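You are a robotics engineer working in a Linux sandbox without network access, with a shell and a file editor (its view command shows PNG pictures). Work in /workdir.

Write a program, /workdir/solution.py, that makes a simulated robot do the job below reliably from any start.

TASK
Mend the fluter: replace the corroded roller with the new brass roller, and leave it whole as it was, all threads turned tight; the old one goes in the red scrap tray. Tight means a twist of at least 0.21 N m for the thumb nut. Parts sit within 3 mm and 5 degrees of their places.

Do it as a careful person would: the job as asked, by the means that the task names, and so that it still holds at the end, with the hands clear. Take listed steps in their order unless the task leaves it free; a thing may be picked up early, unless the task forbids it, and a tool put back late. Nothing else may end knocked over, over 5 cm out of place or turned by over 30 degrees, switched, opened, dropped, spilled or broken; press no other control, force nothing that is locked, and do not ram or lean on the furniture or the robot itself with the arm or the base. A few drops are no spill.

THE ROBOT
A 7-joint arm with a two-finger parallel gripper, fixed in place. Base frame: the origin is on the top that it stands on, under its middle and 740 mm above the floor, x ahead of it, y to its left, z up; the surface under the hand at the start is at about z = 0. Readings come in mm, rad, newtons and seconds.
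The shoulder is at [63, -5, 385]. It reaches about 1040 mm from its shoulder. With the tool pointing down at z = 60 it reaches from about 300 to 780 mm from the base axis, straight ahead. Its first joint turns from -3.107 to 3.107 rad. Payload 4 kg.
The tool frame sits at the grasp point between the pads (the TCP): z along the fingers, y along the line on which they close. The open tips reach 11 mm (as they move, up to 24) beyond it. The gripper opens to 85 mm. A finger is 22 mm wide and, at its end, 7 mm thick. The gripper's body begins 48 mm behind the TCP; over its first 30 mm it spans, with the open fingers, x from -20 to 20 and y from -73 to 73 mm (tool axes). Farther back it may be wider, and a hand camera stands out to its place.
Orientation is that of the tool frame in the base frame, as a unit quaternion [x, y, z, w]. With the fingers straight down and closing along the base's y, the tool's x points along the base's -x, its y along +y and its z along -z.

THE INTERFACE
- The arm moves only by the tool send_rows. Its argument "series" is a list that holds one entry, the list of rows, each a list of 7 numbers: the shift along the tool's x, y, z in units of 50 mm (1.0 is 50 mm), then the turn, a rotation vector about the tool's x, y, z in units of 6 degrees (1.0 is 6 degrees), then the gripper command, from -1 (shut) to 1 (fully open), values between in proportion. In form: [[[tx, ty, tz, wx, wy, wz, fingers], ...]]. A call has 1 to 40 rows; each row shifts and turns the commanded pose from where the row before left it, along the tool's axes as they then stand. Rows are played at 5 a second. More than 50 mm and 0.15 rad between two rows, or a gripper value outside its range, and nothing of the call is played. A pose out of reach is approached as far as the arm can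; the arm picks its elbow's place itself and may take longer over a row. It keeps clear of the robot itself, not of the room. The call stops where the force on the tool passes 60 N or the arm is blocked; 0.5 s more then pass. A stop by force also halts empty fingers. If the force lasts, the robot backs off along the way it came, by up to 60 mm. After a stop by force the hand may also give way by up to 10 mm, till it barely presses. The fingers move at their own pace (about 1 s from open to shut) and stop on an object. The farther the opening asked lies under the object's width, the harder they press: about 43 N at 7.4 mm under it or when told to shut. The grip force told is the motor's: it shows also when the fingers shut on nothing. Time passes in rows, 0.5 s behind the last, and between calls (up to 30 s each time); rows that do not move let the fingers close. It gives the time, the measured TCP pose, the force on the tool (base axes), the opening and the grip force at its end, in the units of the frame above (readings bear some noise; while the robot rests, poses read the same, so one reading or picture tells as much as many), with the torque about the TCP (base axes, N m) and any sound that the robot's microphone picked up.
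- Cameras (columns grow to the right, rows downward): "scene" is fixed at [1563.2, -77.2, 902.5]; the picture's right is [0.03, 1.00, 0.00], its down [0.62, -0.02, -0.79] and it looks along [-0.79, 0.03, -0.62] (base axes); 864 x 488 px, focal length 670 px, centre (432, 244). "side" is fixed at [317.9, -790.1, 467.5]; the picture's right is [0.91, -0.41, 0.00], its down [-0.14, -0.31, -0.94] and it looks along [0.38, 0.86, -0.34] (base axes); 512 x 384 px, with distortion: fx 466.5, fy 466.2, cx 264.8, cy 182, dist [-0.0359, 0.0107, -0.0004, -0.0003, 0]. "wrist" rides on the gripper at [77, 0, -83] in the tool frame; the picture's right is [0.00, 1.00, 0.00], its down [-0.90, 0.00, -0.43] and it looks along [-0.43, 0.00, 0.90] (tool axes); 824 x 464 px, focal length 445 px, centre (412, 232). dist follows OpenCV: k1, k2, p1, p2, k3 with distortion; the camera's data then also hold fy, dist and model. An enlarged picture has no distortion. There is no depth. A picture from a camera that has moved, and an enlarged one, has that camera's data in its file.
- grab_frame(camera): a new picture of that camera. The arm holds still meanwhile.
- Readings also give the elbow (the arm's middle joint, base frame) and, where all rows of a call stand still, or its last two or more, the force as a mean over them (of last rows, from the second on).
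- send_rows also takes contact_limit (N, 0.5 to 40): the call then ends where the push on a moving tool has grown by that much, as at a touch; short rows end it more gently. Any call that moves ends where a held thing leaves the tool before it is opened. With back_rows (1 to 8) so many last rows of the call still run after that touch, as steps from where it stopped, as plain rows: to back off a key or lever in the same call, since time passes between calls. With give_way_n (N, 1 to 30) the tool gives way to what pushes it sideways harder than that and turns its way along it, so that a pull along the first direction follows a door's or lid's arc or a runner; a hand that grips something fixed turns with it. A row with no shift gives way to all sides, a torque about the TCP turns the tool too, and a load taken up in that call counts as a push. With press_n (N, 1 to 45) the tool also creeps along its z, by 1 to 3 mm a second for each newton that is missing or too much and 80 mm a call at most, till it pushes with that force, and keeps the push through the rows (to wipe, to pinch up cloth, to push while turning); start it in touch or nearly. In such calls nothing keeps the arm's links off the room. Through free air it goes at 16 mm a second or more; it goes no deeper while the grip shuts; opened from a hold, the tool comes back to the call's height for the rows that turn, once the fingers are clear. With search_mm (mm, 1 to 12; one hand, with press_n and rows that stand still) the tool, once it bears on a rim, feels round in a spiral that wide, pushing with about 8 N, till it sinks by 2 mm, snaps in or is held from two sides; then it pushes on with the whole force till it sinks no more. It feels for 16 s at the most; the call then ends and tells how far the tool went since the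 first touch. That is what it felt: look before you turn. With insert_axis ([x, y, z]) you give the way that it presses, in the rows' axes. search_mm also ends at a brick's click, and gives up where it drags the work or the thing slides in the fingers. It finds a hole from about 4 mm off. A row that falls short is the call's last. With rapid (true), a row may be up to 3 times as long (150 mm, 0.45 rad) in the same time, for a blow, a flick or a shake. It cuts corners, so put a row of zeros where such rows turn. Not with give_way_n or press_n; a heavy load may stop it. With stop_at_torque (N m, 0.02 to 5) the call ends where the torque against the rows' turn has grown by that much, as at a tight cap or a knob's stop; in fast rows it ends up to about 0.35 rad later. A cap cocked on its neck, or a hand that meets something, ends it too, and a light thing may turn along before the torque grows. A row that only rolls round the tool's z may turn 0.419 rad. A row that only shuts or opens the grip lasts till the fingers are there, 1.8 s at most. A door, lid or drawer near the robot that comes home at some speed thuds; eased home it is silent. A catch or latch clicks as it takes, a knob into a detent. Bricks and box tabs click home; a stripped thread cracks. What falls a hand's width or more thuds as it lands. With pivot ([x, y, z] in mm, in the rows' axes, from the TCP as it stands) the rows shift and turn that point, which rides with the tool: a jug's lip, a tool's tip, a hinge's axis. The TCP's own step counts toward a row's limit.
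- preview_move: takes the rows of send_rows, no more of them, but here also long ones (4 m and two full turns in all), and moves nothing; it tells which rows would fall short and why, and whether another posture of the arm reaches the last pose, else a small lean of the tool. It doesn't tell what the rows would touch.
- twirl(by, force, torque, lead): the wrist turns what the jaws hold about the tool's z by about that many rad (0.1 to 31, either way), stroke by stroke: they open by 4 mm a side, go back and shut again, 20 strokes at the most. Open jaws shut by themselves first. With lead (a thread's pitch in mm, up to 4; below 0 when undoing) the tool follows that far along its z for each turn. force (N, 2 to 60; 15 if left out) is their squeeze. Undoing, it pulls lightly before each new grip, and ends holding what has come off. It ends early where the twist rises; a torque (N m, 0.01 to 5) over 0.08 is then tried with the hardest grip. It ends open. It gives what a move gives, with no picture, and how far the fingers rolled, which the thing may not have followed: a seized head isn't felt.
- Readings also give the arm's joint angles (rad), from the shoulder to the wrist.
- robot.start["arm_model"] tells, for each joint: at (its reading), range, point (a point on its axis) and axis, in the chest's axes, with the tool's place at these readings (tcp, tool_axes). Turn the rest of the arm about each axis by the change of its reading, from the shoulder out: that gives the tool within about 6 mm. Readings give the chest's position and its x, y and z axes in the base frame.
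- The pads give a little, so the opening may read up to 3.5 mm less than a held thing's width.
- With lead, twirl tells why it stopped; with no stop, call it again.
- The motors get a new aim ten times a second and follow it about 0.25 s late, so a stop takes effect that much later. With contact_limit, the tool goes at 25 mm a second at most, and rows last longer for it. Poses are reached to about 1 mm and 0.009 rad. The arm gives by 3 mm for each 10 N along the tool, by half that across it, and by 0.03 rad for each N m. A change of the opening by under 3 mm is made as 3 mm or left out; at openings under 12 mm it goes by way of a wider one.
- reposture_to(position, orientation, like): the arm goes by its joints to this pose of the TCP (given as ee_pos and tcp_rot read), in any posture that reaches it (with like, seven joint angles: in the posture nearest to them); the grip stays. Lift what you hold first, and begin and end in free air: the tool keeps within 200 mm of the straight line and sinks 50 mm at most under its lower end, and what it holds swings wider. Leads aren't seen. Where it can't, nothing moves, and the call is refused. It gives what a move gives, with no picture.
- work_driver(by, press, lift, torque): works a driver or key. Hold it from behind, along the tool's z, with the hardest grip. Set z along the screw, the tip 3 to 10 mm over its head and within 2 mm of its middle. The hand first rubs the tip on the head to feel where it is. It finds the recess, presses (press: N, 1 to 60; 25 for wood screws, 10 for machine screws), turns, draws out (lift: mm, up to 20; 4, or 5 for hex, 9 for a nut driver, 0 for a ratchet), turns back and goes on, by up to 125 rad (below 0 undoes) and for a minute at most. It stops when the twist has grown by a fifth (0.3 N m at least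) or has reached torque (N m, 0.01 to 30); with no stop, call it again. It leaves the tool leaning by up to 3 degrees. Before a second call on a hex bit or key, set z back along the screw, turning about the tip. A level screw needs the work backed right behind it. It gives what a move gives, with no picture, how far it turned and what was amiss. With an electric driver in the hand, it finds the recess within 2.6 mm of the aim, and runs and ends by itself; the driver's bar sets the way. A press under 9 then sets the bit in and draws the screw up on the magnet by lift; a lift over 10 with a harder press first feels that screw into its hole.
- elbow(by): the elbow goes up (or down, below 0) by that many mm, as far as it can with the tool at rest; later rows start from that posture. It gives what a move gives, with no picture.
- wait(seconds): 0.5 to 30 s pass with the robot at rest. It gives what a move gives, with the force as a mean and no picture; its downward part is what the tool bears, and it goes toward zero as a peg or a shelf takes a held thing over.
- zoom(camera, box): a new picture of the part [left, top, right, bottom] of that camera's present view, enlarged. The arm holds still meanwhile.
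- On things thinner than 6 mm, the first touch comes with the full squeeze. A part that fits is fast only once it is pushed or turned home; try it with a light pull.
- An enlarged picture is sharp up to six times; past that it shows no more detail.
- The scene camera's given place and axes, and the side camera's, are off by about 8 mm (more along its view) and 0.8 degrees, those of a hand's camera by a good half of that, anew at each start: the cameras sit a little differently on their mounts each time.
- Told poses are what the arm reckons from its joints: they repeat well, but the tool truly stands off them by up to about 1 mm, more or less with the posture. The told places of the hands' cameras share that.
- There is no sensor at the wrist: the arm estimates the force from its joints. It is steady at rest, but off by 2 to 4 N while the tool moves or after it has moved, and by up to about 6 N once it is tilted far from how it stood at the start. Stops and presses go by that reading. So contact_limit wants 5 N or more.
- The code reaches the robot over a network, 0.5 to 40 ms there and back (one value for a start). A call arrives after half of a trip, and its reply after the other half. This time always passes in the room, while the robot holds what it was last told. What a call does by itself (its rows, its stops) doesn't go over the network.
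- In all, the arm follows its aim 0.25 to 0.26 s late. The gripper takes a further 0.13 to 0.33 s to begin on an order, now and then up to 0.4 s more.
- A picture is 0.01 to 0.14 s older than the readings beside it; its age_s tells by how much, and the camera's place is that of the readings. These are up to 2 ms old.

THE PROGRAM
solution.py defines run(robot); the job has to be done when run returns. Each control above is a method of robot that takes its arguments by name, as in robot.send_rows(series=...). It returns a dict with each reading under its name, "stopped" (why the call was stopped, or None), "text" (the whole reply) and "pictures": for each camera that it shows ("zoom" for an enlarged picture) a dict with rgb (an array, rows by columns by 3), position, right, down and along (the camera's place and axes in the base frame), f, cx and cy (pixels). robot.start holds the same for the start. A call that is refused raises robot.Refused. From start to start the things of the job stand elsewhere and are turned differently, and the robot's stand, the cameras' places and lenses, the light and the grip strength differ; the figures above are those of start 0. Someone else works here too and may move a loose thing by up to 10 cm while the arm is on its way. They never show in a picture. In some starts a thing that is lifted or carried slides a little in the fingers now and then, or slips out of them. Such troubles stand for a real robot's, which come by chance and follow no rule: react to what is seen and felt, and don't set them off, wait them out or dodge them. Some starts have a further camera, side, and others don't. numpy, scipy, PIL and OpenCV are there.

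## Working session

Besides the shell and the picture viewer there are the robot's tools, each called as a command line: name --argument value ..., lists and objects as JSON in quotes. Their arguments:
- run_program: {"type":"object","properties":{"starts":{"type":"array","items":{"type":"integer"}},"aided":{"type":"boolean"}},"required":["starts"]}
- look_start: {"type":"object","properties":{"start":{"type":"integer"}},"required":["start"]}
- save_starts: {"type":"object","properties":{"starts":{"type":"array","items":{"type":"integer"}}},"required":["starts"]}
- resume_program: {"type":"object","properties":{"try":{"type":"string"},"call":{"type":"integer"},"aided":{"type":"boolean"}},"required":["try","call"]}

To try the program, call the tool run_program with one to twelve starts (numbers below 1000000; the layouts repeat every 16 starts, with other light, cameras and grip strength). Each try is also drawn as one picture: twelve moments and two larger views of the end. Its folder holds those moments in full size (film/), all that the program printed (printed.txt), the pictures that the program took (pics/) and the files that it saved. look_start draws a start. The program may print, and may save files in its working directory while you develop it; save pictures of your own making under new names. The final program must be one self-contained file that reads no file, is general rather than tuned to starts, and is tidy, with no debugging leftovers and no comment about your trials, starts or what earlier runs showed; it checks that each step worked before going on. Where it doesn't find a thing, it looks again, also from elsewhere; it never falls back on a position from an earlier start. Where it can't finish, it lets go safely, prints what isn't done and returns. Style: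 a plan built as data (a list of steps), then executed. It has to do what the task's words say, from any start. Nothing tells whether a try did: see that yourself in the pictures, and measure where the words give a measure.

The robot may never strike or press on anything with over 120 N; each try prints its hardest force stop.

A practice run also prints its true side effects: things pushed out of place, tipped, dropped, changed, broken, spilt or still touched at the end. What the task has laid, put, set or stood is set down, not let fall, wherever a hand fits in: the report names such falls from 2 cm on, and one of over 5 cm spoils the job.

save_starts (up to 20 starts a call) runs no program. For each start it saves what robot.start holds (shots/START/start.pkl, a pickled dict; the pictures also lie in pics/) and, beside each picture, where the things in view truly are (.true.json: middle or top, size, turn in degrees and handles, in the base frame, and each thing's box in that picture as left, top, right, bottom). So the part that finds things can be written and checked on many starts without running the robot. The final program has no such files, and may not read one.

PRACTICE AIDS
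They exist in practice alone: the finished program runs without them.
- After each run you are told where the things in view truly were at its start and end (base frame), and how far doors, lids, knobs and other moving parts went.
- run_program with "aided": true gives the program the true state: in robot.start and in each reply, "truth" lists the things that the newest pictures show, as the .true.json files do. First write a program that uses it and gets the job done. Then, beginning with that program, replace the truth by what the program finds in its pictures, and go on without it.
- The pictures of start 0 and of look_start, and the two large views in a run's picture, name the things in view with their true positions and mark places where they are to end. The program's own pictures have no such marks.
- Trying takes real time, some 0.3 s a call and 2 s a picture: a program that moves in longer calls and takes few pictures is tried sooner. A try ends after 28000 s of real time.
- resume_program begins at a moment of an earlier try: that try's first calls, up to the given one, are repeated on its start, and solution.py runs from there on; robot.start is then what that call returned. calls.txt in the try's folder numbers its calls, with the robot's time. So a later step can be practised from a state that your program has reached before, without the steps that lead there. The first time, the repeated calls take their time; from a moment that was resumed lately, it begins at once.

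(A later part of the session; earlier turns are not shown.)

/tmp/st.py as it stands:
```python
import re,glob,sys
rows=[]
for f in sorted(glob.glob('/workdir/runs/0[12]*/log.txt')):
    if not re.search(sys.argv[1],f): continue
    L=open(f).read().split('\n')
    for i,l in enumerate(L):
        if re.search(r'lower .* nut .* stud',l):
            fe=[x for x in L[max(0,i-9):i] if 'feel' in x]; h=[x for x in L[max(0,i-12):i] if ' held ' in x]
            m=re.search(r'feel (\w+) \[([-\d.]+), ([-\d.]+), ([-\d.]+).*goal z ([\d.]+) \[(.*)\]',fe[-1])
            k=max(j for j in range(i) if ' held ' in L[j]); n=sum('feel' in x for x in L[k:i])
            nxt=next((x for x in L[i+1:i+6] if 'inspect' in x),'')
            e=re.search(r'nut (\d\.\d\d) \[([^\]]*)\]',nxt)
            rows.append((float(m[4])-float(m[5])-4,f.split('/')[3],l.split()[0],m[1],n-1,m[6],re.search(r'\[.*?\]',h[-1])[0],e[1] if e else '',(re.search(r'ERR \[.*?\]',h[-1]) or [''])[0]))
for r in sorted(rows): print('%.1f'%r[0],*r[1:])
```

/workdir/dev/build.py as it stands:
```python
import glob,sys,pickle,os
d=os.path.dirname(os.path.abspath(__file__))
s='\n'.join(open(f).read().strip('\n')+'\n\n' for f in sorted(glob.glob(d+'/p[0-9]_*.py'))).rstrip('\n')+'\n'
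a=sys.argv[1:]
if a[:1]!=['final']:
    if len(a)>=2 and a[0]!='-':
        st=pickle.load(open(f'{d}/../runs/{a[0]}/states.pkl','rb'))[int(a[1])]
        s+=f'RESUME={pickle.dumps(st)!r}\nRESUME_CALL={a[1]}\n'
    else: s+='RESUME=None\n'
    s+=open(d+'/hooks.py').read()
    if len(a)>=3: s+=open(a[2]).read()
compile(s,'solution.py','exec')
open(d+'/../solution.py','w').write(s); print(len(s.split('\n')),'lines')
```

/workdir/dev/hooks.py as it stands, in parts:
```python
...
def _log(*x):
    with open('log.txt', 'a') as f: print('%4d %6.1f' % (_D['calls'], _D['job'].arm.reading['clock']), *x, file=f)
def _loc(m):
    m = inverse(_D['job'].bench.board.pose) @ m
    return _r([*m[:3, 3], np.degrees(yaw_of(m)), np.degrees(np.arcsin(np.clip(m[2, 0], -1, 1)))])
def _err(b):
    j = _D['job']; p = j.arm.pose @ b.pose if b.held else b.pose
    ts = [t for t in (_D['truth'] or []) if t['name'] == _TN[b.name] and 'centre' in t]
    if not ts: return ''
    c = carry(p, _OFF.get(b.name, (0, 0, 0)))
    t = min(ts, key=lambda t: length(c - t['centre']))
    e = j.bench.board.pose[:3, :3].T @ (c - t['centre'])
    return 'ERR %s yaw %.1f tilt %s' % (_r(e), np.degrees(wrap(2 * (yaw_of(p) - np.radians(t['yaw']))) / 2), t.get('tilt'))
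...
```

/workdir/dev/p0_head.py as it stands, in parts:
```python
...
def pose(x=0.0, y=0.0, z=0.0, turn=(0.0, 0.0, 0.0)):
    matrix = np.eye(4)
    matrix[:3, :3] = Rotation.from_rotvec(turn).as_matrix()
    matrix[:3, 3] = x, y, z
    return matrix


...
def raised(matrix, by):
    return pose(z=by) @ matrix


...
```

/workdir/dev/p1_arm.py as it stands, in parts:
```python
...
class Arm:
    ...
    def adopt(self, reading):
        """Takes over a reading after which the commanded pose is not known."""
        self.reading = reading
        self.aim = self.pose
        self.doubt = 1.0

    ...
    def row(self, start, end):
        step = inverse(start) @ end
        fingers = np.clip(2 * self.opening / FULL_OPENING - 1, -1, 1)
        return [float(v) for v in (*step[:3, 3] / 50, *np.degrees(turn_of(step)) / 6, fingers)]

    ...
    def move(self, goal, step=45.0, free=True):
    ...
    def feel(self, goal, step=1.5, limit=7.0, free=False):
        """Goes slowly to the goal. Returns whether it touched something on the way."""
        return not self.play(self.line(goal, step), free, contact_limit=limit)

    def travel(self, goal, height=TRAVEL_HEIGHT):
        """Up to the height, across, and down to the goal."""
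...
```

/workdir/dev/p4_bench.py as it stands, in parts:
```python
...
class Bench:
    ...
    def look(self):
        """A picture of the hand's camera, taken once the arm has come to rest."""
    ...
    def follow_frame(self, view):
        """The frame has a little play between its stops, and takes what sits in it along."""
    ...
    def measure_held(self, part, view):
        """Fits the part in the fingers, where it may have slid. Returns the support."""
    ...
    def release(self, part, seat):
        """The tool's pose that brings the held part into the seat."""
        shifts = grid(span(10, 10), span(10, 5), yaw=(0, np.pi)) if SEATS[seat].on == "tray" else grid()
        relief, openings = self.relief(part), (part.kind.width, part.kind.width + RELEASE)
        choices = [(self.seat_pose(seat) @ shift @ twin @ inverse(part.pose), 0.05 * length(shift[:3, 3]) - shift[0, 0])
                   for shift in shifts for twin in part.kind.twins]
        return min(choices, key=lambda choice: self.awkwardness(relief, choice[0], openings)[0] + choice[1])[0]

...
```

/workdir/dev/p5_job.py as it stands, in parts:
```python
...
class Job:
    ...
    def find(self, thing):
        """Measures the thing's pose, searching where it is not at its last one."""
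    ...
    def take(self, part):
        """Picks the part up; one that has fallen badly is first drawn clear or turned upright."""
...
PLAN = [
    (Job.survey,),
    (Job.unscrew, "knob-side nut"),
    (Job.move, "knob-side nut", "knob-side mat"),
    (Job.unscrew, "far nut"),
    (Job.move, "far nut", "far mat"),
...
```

```bash
cd /workdir; python3 /tmp/st.py '02[0-3]' | cut -c1-140; ls runs/023_start34; sed -n 250,266p runs/023_start34/calls.txt | cut -c1-300
```

```text
-2.0 021_start24 343 True 1 -1.7, -1.0, 1.1 [-1.4, -0.3, 17.1, -4.5] 0.98 ERR [0.4, 0.5, -1.5]
-1.6 023_start43 256 False 1 -2.7, -2.0, 5.4 [0.2, -0.2, 12.0, -0.0] 1.00 
-1.5 020_start15 359 True 1 -2.9, -0.3, 1.5 [-1.0, 0.1, 11.8, -0.0] 0.96 ERR [-0.7, 1.2, -0.2]
-1.4 020_start9 391 True 1 1.3, 1.4, 1.3 [-0.7, -0.1, 11.9, -0.0] 0.96 ERR [-0.1, 0.1, -0.8]
-1.4 022_start0 437 True 1 1.8, 1.3, 1.2 [-0.5, 0.2, 11.9, -0.0] 0.97 ERR [-0.3, 0.8, -0.1]
-1.4 023_start43 318 True 1 -0.9, 0.9, 1.2 [-0.6, -0.2, 11.9, -0.0] 0.95 
-1.2 023_start35 277 False 1 -3.0, 0.9, 6.4 [-0.6, -0.2, 11.9, -0.0] 0.96 
-1.2 023_start41 552 True 1 0.3, -3.7, 2.7 [-0.4, -0.2, 11.9, 0.0] 0.90 
-1.2 023_start33 383 True 1 0.4, 1.0, 1.0 [-0.5, 0.0, 11.9, -0.0] 0.94 
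-1.1 022_start10 540 True 1 0.2, 0.9, 0.5 [-0.3, -0.1, 12.0, 0.0] 0.92 ERR [0.9, 0.1, -0.4]
-1.1 023_start32 257 True 1 -0.8, -1.4, 1.4 [-0.5, 0.2, 11.9, -0.0] 0.96 
-1.1 023_start42 275 True 1 0.2, -0.5, 1.6 [-0.2, -0.1, 11.9, -0.0] 0.93 
-1.0 022_start10 459 False 3 0.4, -1.2, 4.0 [-0.8, -0.2, 11.9, -0.0] 0.95 ERR [0.0, -0.4, -0.3]
-1.0 023_start39 365 True 3 0.0, 1.8, 1.7 [-0.6, 0.1, 11.9, -0.0] 0.94 
-1.0 023_start40 296 True 1 0.5, 0.5, -1.7 [-0.5, 0.2, 11.9, -0.0] 0.99 
-0.9 020_start10 397 True 1 1.1, -1.2, 0.0 [-0.3, -0.2, 12.0, -0.0] 0.92 ERR [0.1, 0.3, -0.6]
-0.9 021_start17 497 True 1 -1.7, 0.2, 1.1 [-0.8, -0.2, 11.9, 0.0] 0.94 ERR [-0.6, 0.4, 0.1]
-0.9 021_start9 343 True 1 0.3, 2.5, 1.4 [-0.3, -0.2, 11.9, -0.0] 0.95 ERR [-0.5, -0.0, -0.1]
-0.9 023_start35 338 True 1 0.5, 1.5, 0.7 [-0.4, -0.2, 11.9, -0.0] 0.91 
-0.9 023_start36 256 True 1 -0.6, 2.0, 0.9 [-0.2, 0.3, 11.9, -0.0] 0.99 
-0.9 023_start37 297 True 1 -0.3, -1.7, 2.4 [-0.5, -0.1, 11.9, -0.0] 0.97 
-0.8 021_start3 380 True 1 3.0, -2.0, 0.9 [-0.2, -0.1, 12.0, -0.0] 0.94 ERR [0.3, 0.0, -0.5]
-0.8 022_start23 725 True 1 -1.1, 2.4, 1.5 [-0.2, -0.1, 11.9, -0.0] 0.95 ERR [0.9, 0.4, -0.4]
-0.7 021_start17 416 True 1 -0.8, -0.9, 1.5 [-0.5, -0.2, 11.9, -0.0] 0.99 ERR [0.0, 1.3, 0.0]
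-0.7 023_start40 357 True 1 0.1, -0.2, -0.8 [-0.4, 0.2, 11.9, -0.0] 0.94 
-0.6 020_start10 336 True 3 0.8, 0.0, 0.6 [-1.1, -0.5, 11.3, -0.3] 0.97 ERR [0.5, -0.1, -0.1]
-0.6 020_start20 393 True 1 1.6, -1.6, 1.6 [-0.8, 0.1, 11.8, -0.0] 0.95 ERR [-0.4, -1.3, -0.0]
-0.6 021_start23 635 True 1 0.6, 1.3, 1.6 [0.1, -0.1, 12.0, -0.0] 0.94 ERR [-0.2, 0.3, 0.5]
-0.6 021_start24 428 True 1 0.0, -0.4, 1.5 [0.1, -0.2, 12.0, 0.0] 0.93 ERR [0.8, 0.3, 0.7]
-0.6 021_start26 357 True 1 -0.4, 0.8, 0.0 [-0.5, -0.1, 11.9, -0.0] 0.92 ERR [0.3, -1.4, -0.3]
-0.6 023_start39 300 True 1 -0.8, -0.5, 0.7 [-0.0, 0.1, 12.0, -0.0] 0.97 
-0.6 023_start41 286 True 1 2.4, -1.9, 2.6 [-0.8, -0.1, 11.9, -0.0] 0.97 
-0.5 023_start42 336 True 1 0.7, -2.1, 0.6 [-0.4, -0.1, 11.9, -0.0] 0.89 
-0.4 022_start5 359 True 1 -0.9, 0.1, 2.4 [-0.2, -0.1, 12.0, 0.0] 0.99 ERR [-1.0, 0.6, 0.1]
-0.4 023_start34 393 True 1 1.4, 0.3, 1.6 [-0.7, 0.2, 11.8, -0.0] 0.89 
-0.4 023_start36 317 True 1 -1.1, 0.3, 0.5 [-0.5, 0.3, 11.9, -0.0] 0.97 
-0.4 023_start38 258 True 1 -1.9, 0.4, 1.2 [-0.7, 0.2, 11.9, 0.0] 0.97 
-0.2 020_start20 332 True 1 -0.6, 0.3, 2.2 [-0.3, 0.1, 11.9, -0.0] 0.99 ERR [0.0, -0.8, 0.2]
-0.1 023_start32 386 True 1 1.3, 0.0, 3.9 [-1.6, 0.5, 16.7, 0.6] 0.89 
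-0.1 023_start41 347 True 1 1.5, -2.4, 2.7 [-0.2, -0.1, 12.0, 0.0] 0.91 
0.0 020_start1 370 True 1 -0.7, -1.5, 0.3 [-0.1, -0.2, 12.0, -0.0] 0.93 ERR [0.7, -0.3, 1.0]
0.0 021_start26 439 True 1 -1.1, -2.7, 0.0 [-0.6, -0.1, 11.9, 0.0] 0.91 ERR [-1.0, -0.4, 0.8]
0.0 021_start9 443 True 1 0.0, 4.4, 1.8 [-0.6, -0.1, 11.9, -0.0] 0.92 ERR [-0.8, -0.4, 0.9]
0.0 022_start14 409 True 1 -2.0, 0.0, 0.0 [-0.2, -0.0, 12.0, 0.0] 0.98 ERR [-0.9, -0.4, 0.8]
0.2 022_start3 338 True 1 2.2, -3.2, 0.4 [-0.2, -0.2, 12.0, -0.0] 0.96 ERR [-1.2, 0.2, 0.1]
0.5 021_start23 573 True 1 2.1, 2.0, 2.3 [-0.2, -0.1, 12.0, 0.0] 1.00 ERR [0.7, 0.2, 1.2]
0.5 022_start12 438 True 1 -1.2, 0.0, 3.0 [0.3, -0.3, 12.0, 0.0] 0.99 ERR [0.1, 0.5, 0.5]
0.5 023_start34 331 True 1 -1.3, 1.8, 0.9 [-0.5, 0.3, 11.9, 0.0] 0.98 
0.6 022_start23 664 True 1 0.5, 1.6, 2.8 [0.7, -0.1, 12.1, 0.0] 0.96 ERR [1.0, -0.3, 1.0]
0.7 020_start0 474 True 1 1.7, 0.2, 0.7 [0.5, 0.1, 12.1, -0.0] 0.96 ERR [0.8, -0.2, 1.1]
0.7 020_start0 392 True 1 1.1, 0.6, 1.2 [0.4, 0.1, 12.1, 0.0] 0.99 ERR [0.4, -0.2, 1.1]
0.9 020_start15 298 True 1 -2.6, 0.0, -1.0 [0.3, 0.1, 12.1, 0.0] 0.99 ERR [0.3, -0.1, 1.7]
1.0 020_start1 309 True 1 -0.1, -0.8, 1.7 [0.5, -0.2, 12.1, 0.0] 0.93 ERR [1.1, -0.3, 0.8]
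1.0 022_start3 490 True 2 0.7, -2.0, -0.4 [-0.3, -0.1, 12.0, -0.0] 0.89 ERR [-2.0, -0.0, 1.0]
1.2 022_start12 532 True 1 0.6, -0.8, 3.1 [0.6, -0.1, 12.1, -0.0] 0.96 ERR [1.0, -0.0, 1.5]
1.3 023_start32 318 True 1 0.7, -0.5, 2.5 [-0.5, 0.5, 14.6, -3.1] 0.61 
1.4 022_start5 459 True 1 -0.1, 1.5, 3.0 [0.2, -0.0, 12.1, 0.0] 0.90 ERR [-0.2, -0.6, 1.6]
1.6 022_start0 376 True 1 0.9, -0.7, 0.0 [-1.0, 0.2, 11.8, -0.0] 0.99 ERR [-0.3, 1.0, -0.6]
1.6 023_start34 258 True 1 -0.1, -0.6, 1.2 [-0.3, 0.3, 11.9, -0.0] 0.27 
1.6 023_start38 319 True 1 -2.6, -1.3, -0.6 [-1.1, 0.1, 11.8, -0.0] 0.95 
2.0 022_start14 470 True 1 0.0, -0.3, -0.7 [-0.3, -0.0, 11.9, -0.0] 0.96 ERR [-0.9, 1.1, -0.6]
2.2 023_start33 322 True 1 0.4, 0.9, 0.1 [-0.8, 0.1, 11.8, -0.0] 0.97 
3.4 021_start24 337 True 7 1.3, 1.6, 0.2 [0.8, -0.1, 12.1, 0.0] 0.98 ERR [2.9, 0.6, 3.9]
calls.txt
film
film.png
log.txt
pics
printed.txt
solution.py
states.pkl
250 480.8 s send_rows
251 482.3 s send_rows
252 483.8 s send_rows
253 486.4 s send_rows
254 487.7 s send_rows
255 488.4 s send_rows
256 488.4 s grab_frame
257 489.5 s send_rows
258 494.0 s send_rows
259 495.3 s send_rows
260 496.4 s send_rows
261 497.5 s send_rows
262 498.2 s send_rows
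263 498.2 s grab_frame
264 500.0 s send_rows
265 501.5 s send_rows
266 502.2 s send_rows
```

```bash
cd /workdir/dev; cat > x_seat.py <<'EOF'

# experiment: how a nut seats on the stud
def _exp(self):
    nut = self.bench.named["knob-side nut"]; seat = "knob-side stud"
    self.find(nut); self.take(nut)
    self.arm.travel(raised(self.bench.release(nut, seat), 32))
    view = self.bench.look(); self.bench.measure_held(nut, view); self.bench.follow_frame(view)
    goal = self.bench.release(nut, seat)
    for x, y in ((0, 0), (1, 0), (1.5, 0), (2, 0), (3, 0), (0, 1), (0, 1.5), (0, 2), (0, 3), (-1, 0), (-1.5, 0), (-2, 0), (-3, 0), (0, -1), (0, -1.5), (0, -2), (0, -3)):
        g = goal @ pose(x, y)
        self.arm.move(raised(g, 12), 5.0)
        self.arm.feel(raised(g, -4), 1.5)
        h0, p0 = self.arm.pose[2, 3] - goal[2, 3], _loc(self.arm.pose)
        t0 = self.arm.reading['clock']
        r = self.robot.send_rows(series=[[self.arm.row(self.arm.aim, self.arm.aim)] * 2], press_n=6, search_mm=3)
        self.arm.adopt(r)
        _log('EXP', x, y, 'touch %.1f' % h0, p0[:2], 'after %.1f' % (self.arm.pose[2, 3] - goal[2, 3]), _loc(self.arm.pose)[:2], '%.1fs' % (r['clock'] - t0), r['ft_force'], r['stopped'], '|', r['text'].split('\n')[-1][:200])
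        self.arm.move(raised(self.arm.aim, 12), 3.0, free=False)
        _log('   up', self.arm.reading['ft_force'], self.arm.width)
    self.arm.move(raised(goal, 32))
    view = self.bench.look(); self.bench.measure_held(nut, view); self.bench.follow_frame(view)
    _log('frame', _loc(self.bench.frame.pose), _err(self.bench.frame))
_exp.__name__ = 'exp'
PLAN[11:] = [(_exp,)]
ATTEMPTS = 1
EOF
python3 build.py 014_start2 241 x_seat.py
```

```text
1811 lines
```

resume_program --try "014_start2" --call 241 --aided true

```text
start 2: the program ran to its end; ended at 696 s after 82 calls; force stops 0; side effects: none; picture: runs/024_start2/film.png
truly, at the start (base frame, mm): new brass roller middle [476.0, 545.0, 33.0], turned 90.0 degrees; top roller middle [469.0, 329.0, 72.0], turned 90.0 degrees; green yoke middle [470.0, 320.0, 88.0], turned 90.0 degrees; thumb nut middle [453.0, 265.0, 106.0], turned 90.0 degrees; thumb nut middle [487.0, 375.0, 106.0], turned 90.0 degrees; corroded roller middle [470.0, 320.0, 46.0], turned 90.0 degrees; red scrap tray top [575.0, 545.0, 13.0], turned 90.0 degrees; fluter frame middle [470.0, 320.0, 60.0], turned 90.0 degrees; fluter work board middle [485.0, 320.0, 20.0], turned 90.0 degrees; fluter leaflet middle [212.0, 329.0, 133.0], turned 91.0 degrees
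truly, at the end (base frame, mm): new brass roller middle [470.0, 320.0, 49.0], turned 90.0 degrees; top roller middle [470.0, 330.0, 75.0], turned 91.0 degrees; green yoke middle [471.0, 319.0, 91.0], turned 90.0 degrees; thumb nut middle [365.0, 275.0, 16.0], turned 76.0 degrees; thumb nut middle [367.0, 368.0, 16.0], turned 95.0 degrees; corroded roller middle [569.0, 545.0, 26.0], turned 90.0 degrees; red scrap tray top [575.0, 545.0, 13.0], turned 90.0 degrees; fluter leaflet middle [212.0, 329.0, 133.0], turned 91.0 degrees; fluter frame middle [470.0, 320.0, 62.0], turned 90.0 degrees; fluter work board middle [485.0, 320.0, 20.0], turned 90.0 degrees; red scrap tray middle [575.0, 545.0, 22.0], turned 90.0 degrees
Stopped: the arm does not get to where it should. Not done:
  exp
```

```bash
cd /workdir; cut -c1-330 runs/024_start2/log.txt
```

```text
 241  432.2 STEP 11 exp [0.3, 0.9, -0.7, 1.5, 0.6, 1.0, 0.4]
 243  437.4     feel False [46.4, 103.9, 94.6, -40.1, 0.0] goal z 95.0 [-1.0, -0.4, -1.4]
 245  438.1   inspect knob-side nut 0.97 [46.6, 103.8, 23.0, 0.0, -0.0] ERR [-0.2, -0.6, 0.0] yaw 1.0 tilt 0 | F [-0.2, -0.7, 0.0, -0.1] ERR [-0.1, -1.1, 0.0] yaw -0.1
 245  438.1     grasp cost 0.0 clash -2.7 [0.0, -0.0, 12.0, 0.0] open 43.4 lean 0
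 246  440.1     feel False [46.6, 103.9, 69.8, -40.1, 0.1] goal z 70.0 [0.5, -1.2, -0.3]
 247  442.4     feel False [46.8, 103.6, 34.5, -40.1, 0.1] goal z 35.0 [0.0, 0.4, -0.1]
 248  444.0     grip 29.3 43.6 [46.6, 103.3, 34.8, -40.1, 0.1]
 253  451.6   held knob-side nut 0.93 [-0.5, 0.2, 11.9, -0.0] ERR [-0.3, -0.6, -0.3] yaw -41.0 tilt 0
 255  456.0     feel False [55.4, -17.5, 132.1, -50.1, -0.0] goal z 128.9 [-2.0, -2.5, 4.7]
 256  456.0    STOP stopped in row 2: it sank and bears again, or is held from two sides; the commanded pose is now the measured one [0.3, -0.4, -0.3]
 256  460.7 EXP 0 0 touch -0.8 [55.4, -17.5] after -1.0 [55.2, -17.4] 4.7s [0.3, -0.4, -0.3] stopped in row 2: it sank and bears again, or is held from two sides; the commanded pose is now the measured one | stopped in row 2: it sank and bears again, or is held from two sides; the commanded pose is now the measured one
 257  462.1    up [1.2, -0.7, -2.1] 29.3
 259  465.5     feel True [55.9, -18.3, 134.6, -50.2, 0.0] goal z 128.9 [1.4, -0.2, -1.7]
 260  482.8 EXP 1 0 touch 1.7 [55.9, -18.3] after -1.7 [55.3, -17.6] 17.3s [-1.8, -1.0, 6.5] None | chest axes: [[1.0, 0.0, 0.0001], [0.0, 1.0, 0.0001], [-0.0001, -0.0001, 1.0]]
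 261  484.2    up [-0.7, -1.6, -1.9] 28.8
 263  487.0     feel True [55.9, -19.0, 134.5, -49.7, -0.0] goal z 128.9 [-1.3, -0.8, -0.4]
 264  487.0    STOP stopped in row 2: it sank and bears again, or is held from two sides; the commanded pose is now the measured one [-0.4, 1.0, 1.7]
 264  494.4 EXP 1.5 0 touch 1.6 [55.9, -19.0] after -2.0 [55.7, -17.7] 7.4s [-0.4, 1.0, 1.7] stopped in row 2: it sank and bears again, or is held from two sides; the commanded pose is now the measured one | stopped in row 2: it sank and bears again, or is held from two sides; the commanded pose is now the measured one
 265  495.8    up [-0.4, -0.9, -2.5] 28.8
 267  499.0     feel True [57.2, -19.8, 135.4, -50.3, 0.2] goal z 128.9 [-0.8, 0.1, -0.4]
 268  499.0    STOP stopped in row 2: it sank and bears again, or is held from two sides; the commanded pose is now the measured one [1.2, 0.2, 0.2]
 268  508.3 EXP 2 0 touch 2.5 [57.2, -19.8] after -1.9 [55.6, -17.2] 9.3s [1.2, 0.2, 0.2] stopped in row 2: it sank and bears again, or is held from two sides; the commanded pose is now the measured one | stopped in row 2: it sank and bears again, or is held from two sides; the commanded pose is now the measured one
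 269  509.6    up [0.9, -0.3, -2.6] 28.8
 271  513.0     feel True [57.7, -20.3, 135.5, -50.2, -0.0] goal z 128.9 [-0.5, 0.3, -1.2]
 272  513.0    STOP stopped in row 2: it sank and bears again, or is held from two sides; the commanded pose is now the measured one [-0.2, -0.2, 0.2]
 272  523.0 EXP 3 0 touch 2.6 [57.7, -20.3] after -2.1 [55.5, -17.3] 10.0s [-0.2, -0.2, 0.2] stopped in row 2: it sank and bears again, or is held from two sides; the commanded pose is now the measured one | stopped in row 2: it sank and bears again, or is held from two sides; the commanded pose is now the measured one
 273  524.4    up [0.8, -0.4, -1.4] 28.8
 275  527.9     feel True [55.3, -17.6, 130.9, -50.1, -0.1] goal z 128.9 [-0.9, 1.1, -1.1]
 276  545.0 EXP 0 1 touch -2.0 [55.3, -17.6] after -2.6 [55.4, -16.5] 17.1s [0.1, -2.3, 8.1] None | chest axes: [[1.0, 0.0, 0.0001], [0.0, 1.0, 0.0001], [-0.0001, -0.0001, 1.0]]
 278  547.5    up [-0.7, -0.8, -2.8] 28.8
 280  551.0     feel True [55.4, -19.4, 134.8, -50.1, 0.0] goal z 128.9 [0.0, -0.9, -0.8]
 281  551.0    STOP stopped in row 2: it sank and bears again, or is held from two sides; the commanded pose is now the measured one [0.8, -0.9, -0.5]
 281  560.6 EXP 0 1.5 touch 1.9 [55.4, -19.4] after -2.7 [55.7, -16.6] 9.6s [0.8, -0.9, -0.5] stopped in row 2: it sank and bears again, or is held from two sides; the commanded pose is now the measured one | stopped in row 2: it sank and bears again, or is held from two sides; the commanded pose is now the measured one
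 282  562.0    up [0.9, -1.1, -2.9] 28.8
 284  565.4     feel True [54.8, -19.0, 134.7, -50.2, -0.2] goal z 128.9 [-1.3, 0.9, -0.2]
 285  565.4    STOP stopped in row 2: it sank and bears again, or is held from two sides; the commanded pose is now the measured one [1.2, 0.2, -0.3]
 285  576.0 EXP 0 2 touch 1.8 [54.8, -19.0] after -3.1 [55.4, -16.3] 10.6s [1.2, 0.2, -0.3] stopped in row 2: it sank and bears again, or is held from two sides; the commanded pose is now the measured one | stopped in row 2: it sank and bears again, or is held from two sides; the commanded pose is now the measured one
 286  577.3    up [-0.1, -0.4, -1.1] 28.8
 288  580.9     feel True [54.0, -19.6, 134.5, -50.2, 0.1] goal z 128.9 [-0.2, -1.5, -0.9]
 289  580.9    STOP stopped in row 2: it sank and bears again, or is held from two sides; the commanded pose is now the measured one [0.8, -0.7, -0.2]
 289  591.5 EXP 0 3 touch 1.6 [54.0, -19.6] after -3.0 [55.2, -16.0] 10.6s [0.8, -0.7, -0.2] stopped in row 2: it sank and bears again, or is held from two sides; the commanded pose is now the measured one | stopped in row 2: it sank and bears again, or is held from two sides; the commanded pose is now the measured one
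 290  592.8    up [0.1, 0.3, -1.8] 28.8
 292  596.3     feel False [55.4, -16.0, 130.0, -50.1, -0.0] goal z 128.9 [-3.8, -0.8, 0.4]
 293  613.2 EXP -1 0 touch -2.9 [55.4, -16.0] after -3.3 [55.0, -15.6] 16.9s [4.4, 0.1, 3.9] None | chest axes: [[1.0, 0.0, 0.0001], [0.0, 1.0, 0.0001], [-0.0001, -0.0001, 1.0]]
 295  615.7    up [-0.1, -0.7, -2.4] 28.8
 297  619.2     feel True [54.9, -16.2, 129.9, -50.2, 0.0] goal z 128.9 [0.1, 1.4, -0.9]
 298  619.2    STOP stopped in row 2: it sank and bears again, or is held from two sides; the commanded pose is now the measured one [-0.4, 0.9, -0.5]
 298  630.3 EXP -1.5 0 touch -3.0 [54.9, -16.2] after -3.0 [55.1, -15.7] 11.1s [-0.4, 0.9, -0.5] stopped in row 2: it sank and bears again, or is held from two sides; the commanded pose is now the measured one | stopped in row 2: it sank and bears again, or is held from two sides; the commanded pose is now the measured one
 299  631.6    up [-0.4, 0.3, -2.3] 28.8
 301  635.1     feel False [55.1, -16.1, 129.8, -50.1, 0.1] goal z 128.9 [-0.9, -1.1, 0.9]
 302  652.0 EXP -2 0 touch -3.1 [55.1, -16.1] after -3.6 [54.8, -15.4] 16.9s [1.3, 0.7, 4.8] None | chest axes: [[1.0, 0.0, 0.0001], [0.0, 1.0, 0.0001], [-0.0001, -0.0001, 1.0]]
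 304  654.7    up [-1.6, -1.6, -22.1] 28.8
 307  658.5     feel True [50.4, -12.4, 139.2, -49.8, -0.6] goal z 128.9 [-1.0, 0.2, 0.1]
 308  658.5    STOP stopped in row 2: it sank and bears again, or is held from two sides; the commanded pose is now the measured one [0.9, 2.2, -0.9]
 308  671.5 EXP -3 0 touch 6.3 [50.4, -12.4] after 1.6 [53.3, -15.9] 13.0s [0.9, 2.2, -0.9] stopped in row 2: it sank and bears again, or is held from two sides; the commanded pose is now the measured one | stopped in row 2: it sank and bears again, or is held from two sides; the commanded pose is now the measured one
 310  674.9 !! FAILED the arm does not get to where it should
 310  674.9 STEP 12 recover [0.5, 0.9, -0.3, 1.4, 0.3, 0.9, -0.2]
 314  683.5     feel False [46.0, 104.7, 55.7, -40.3, -0.0] goal z 54.9 [-0.8, -0.1, -1.5]
 316  684.2   held knob-side nut 0.93 [-0.3, 0.3, 11.9, 0.0] ERR [-1.1, 1.1, -1.4] yaw -45.5 tilt 4
 317  685.3     feel False [45.8, 104.9, 49.5, -39.9, -0.0] goal z 49.9 [-1.0, 0.0, -0.6]
 318  688.5     feel False [46.4, 104.7, 34.1, -39.9, -0.0] goal z 30.9 [-1.5, 0.1, 4.3]
 318  688.5   lower knob-side nut knob-side mat True | F [0.3, -0.5, 0.0, -0.1] ERR [0.4, -0.8, -2.0] yaw -0.1
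 323  696.3 END [0.49, 0.72, -0.49, 1.34, 0.27, 0.47, -0.5] [0.74, 0.99, -0.21, 1.75, 0.59, 0.98, -0.21]
```

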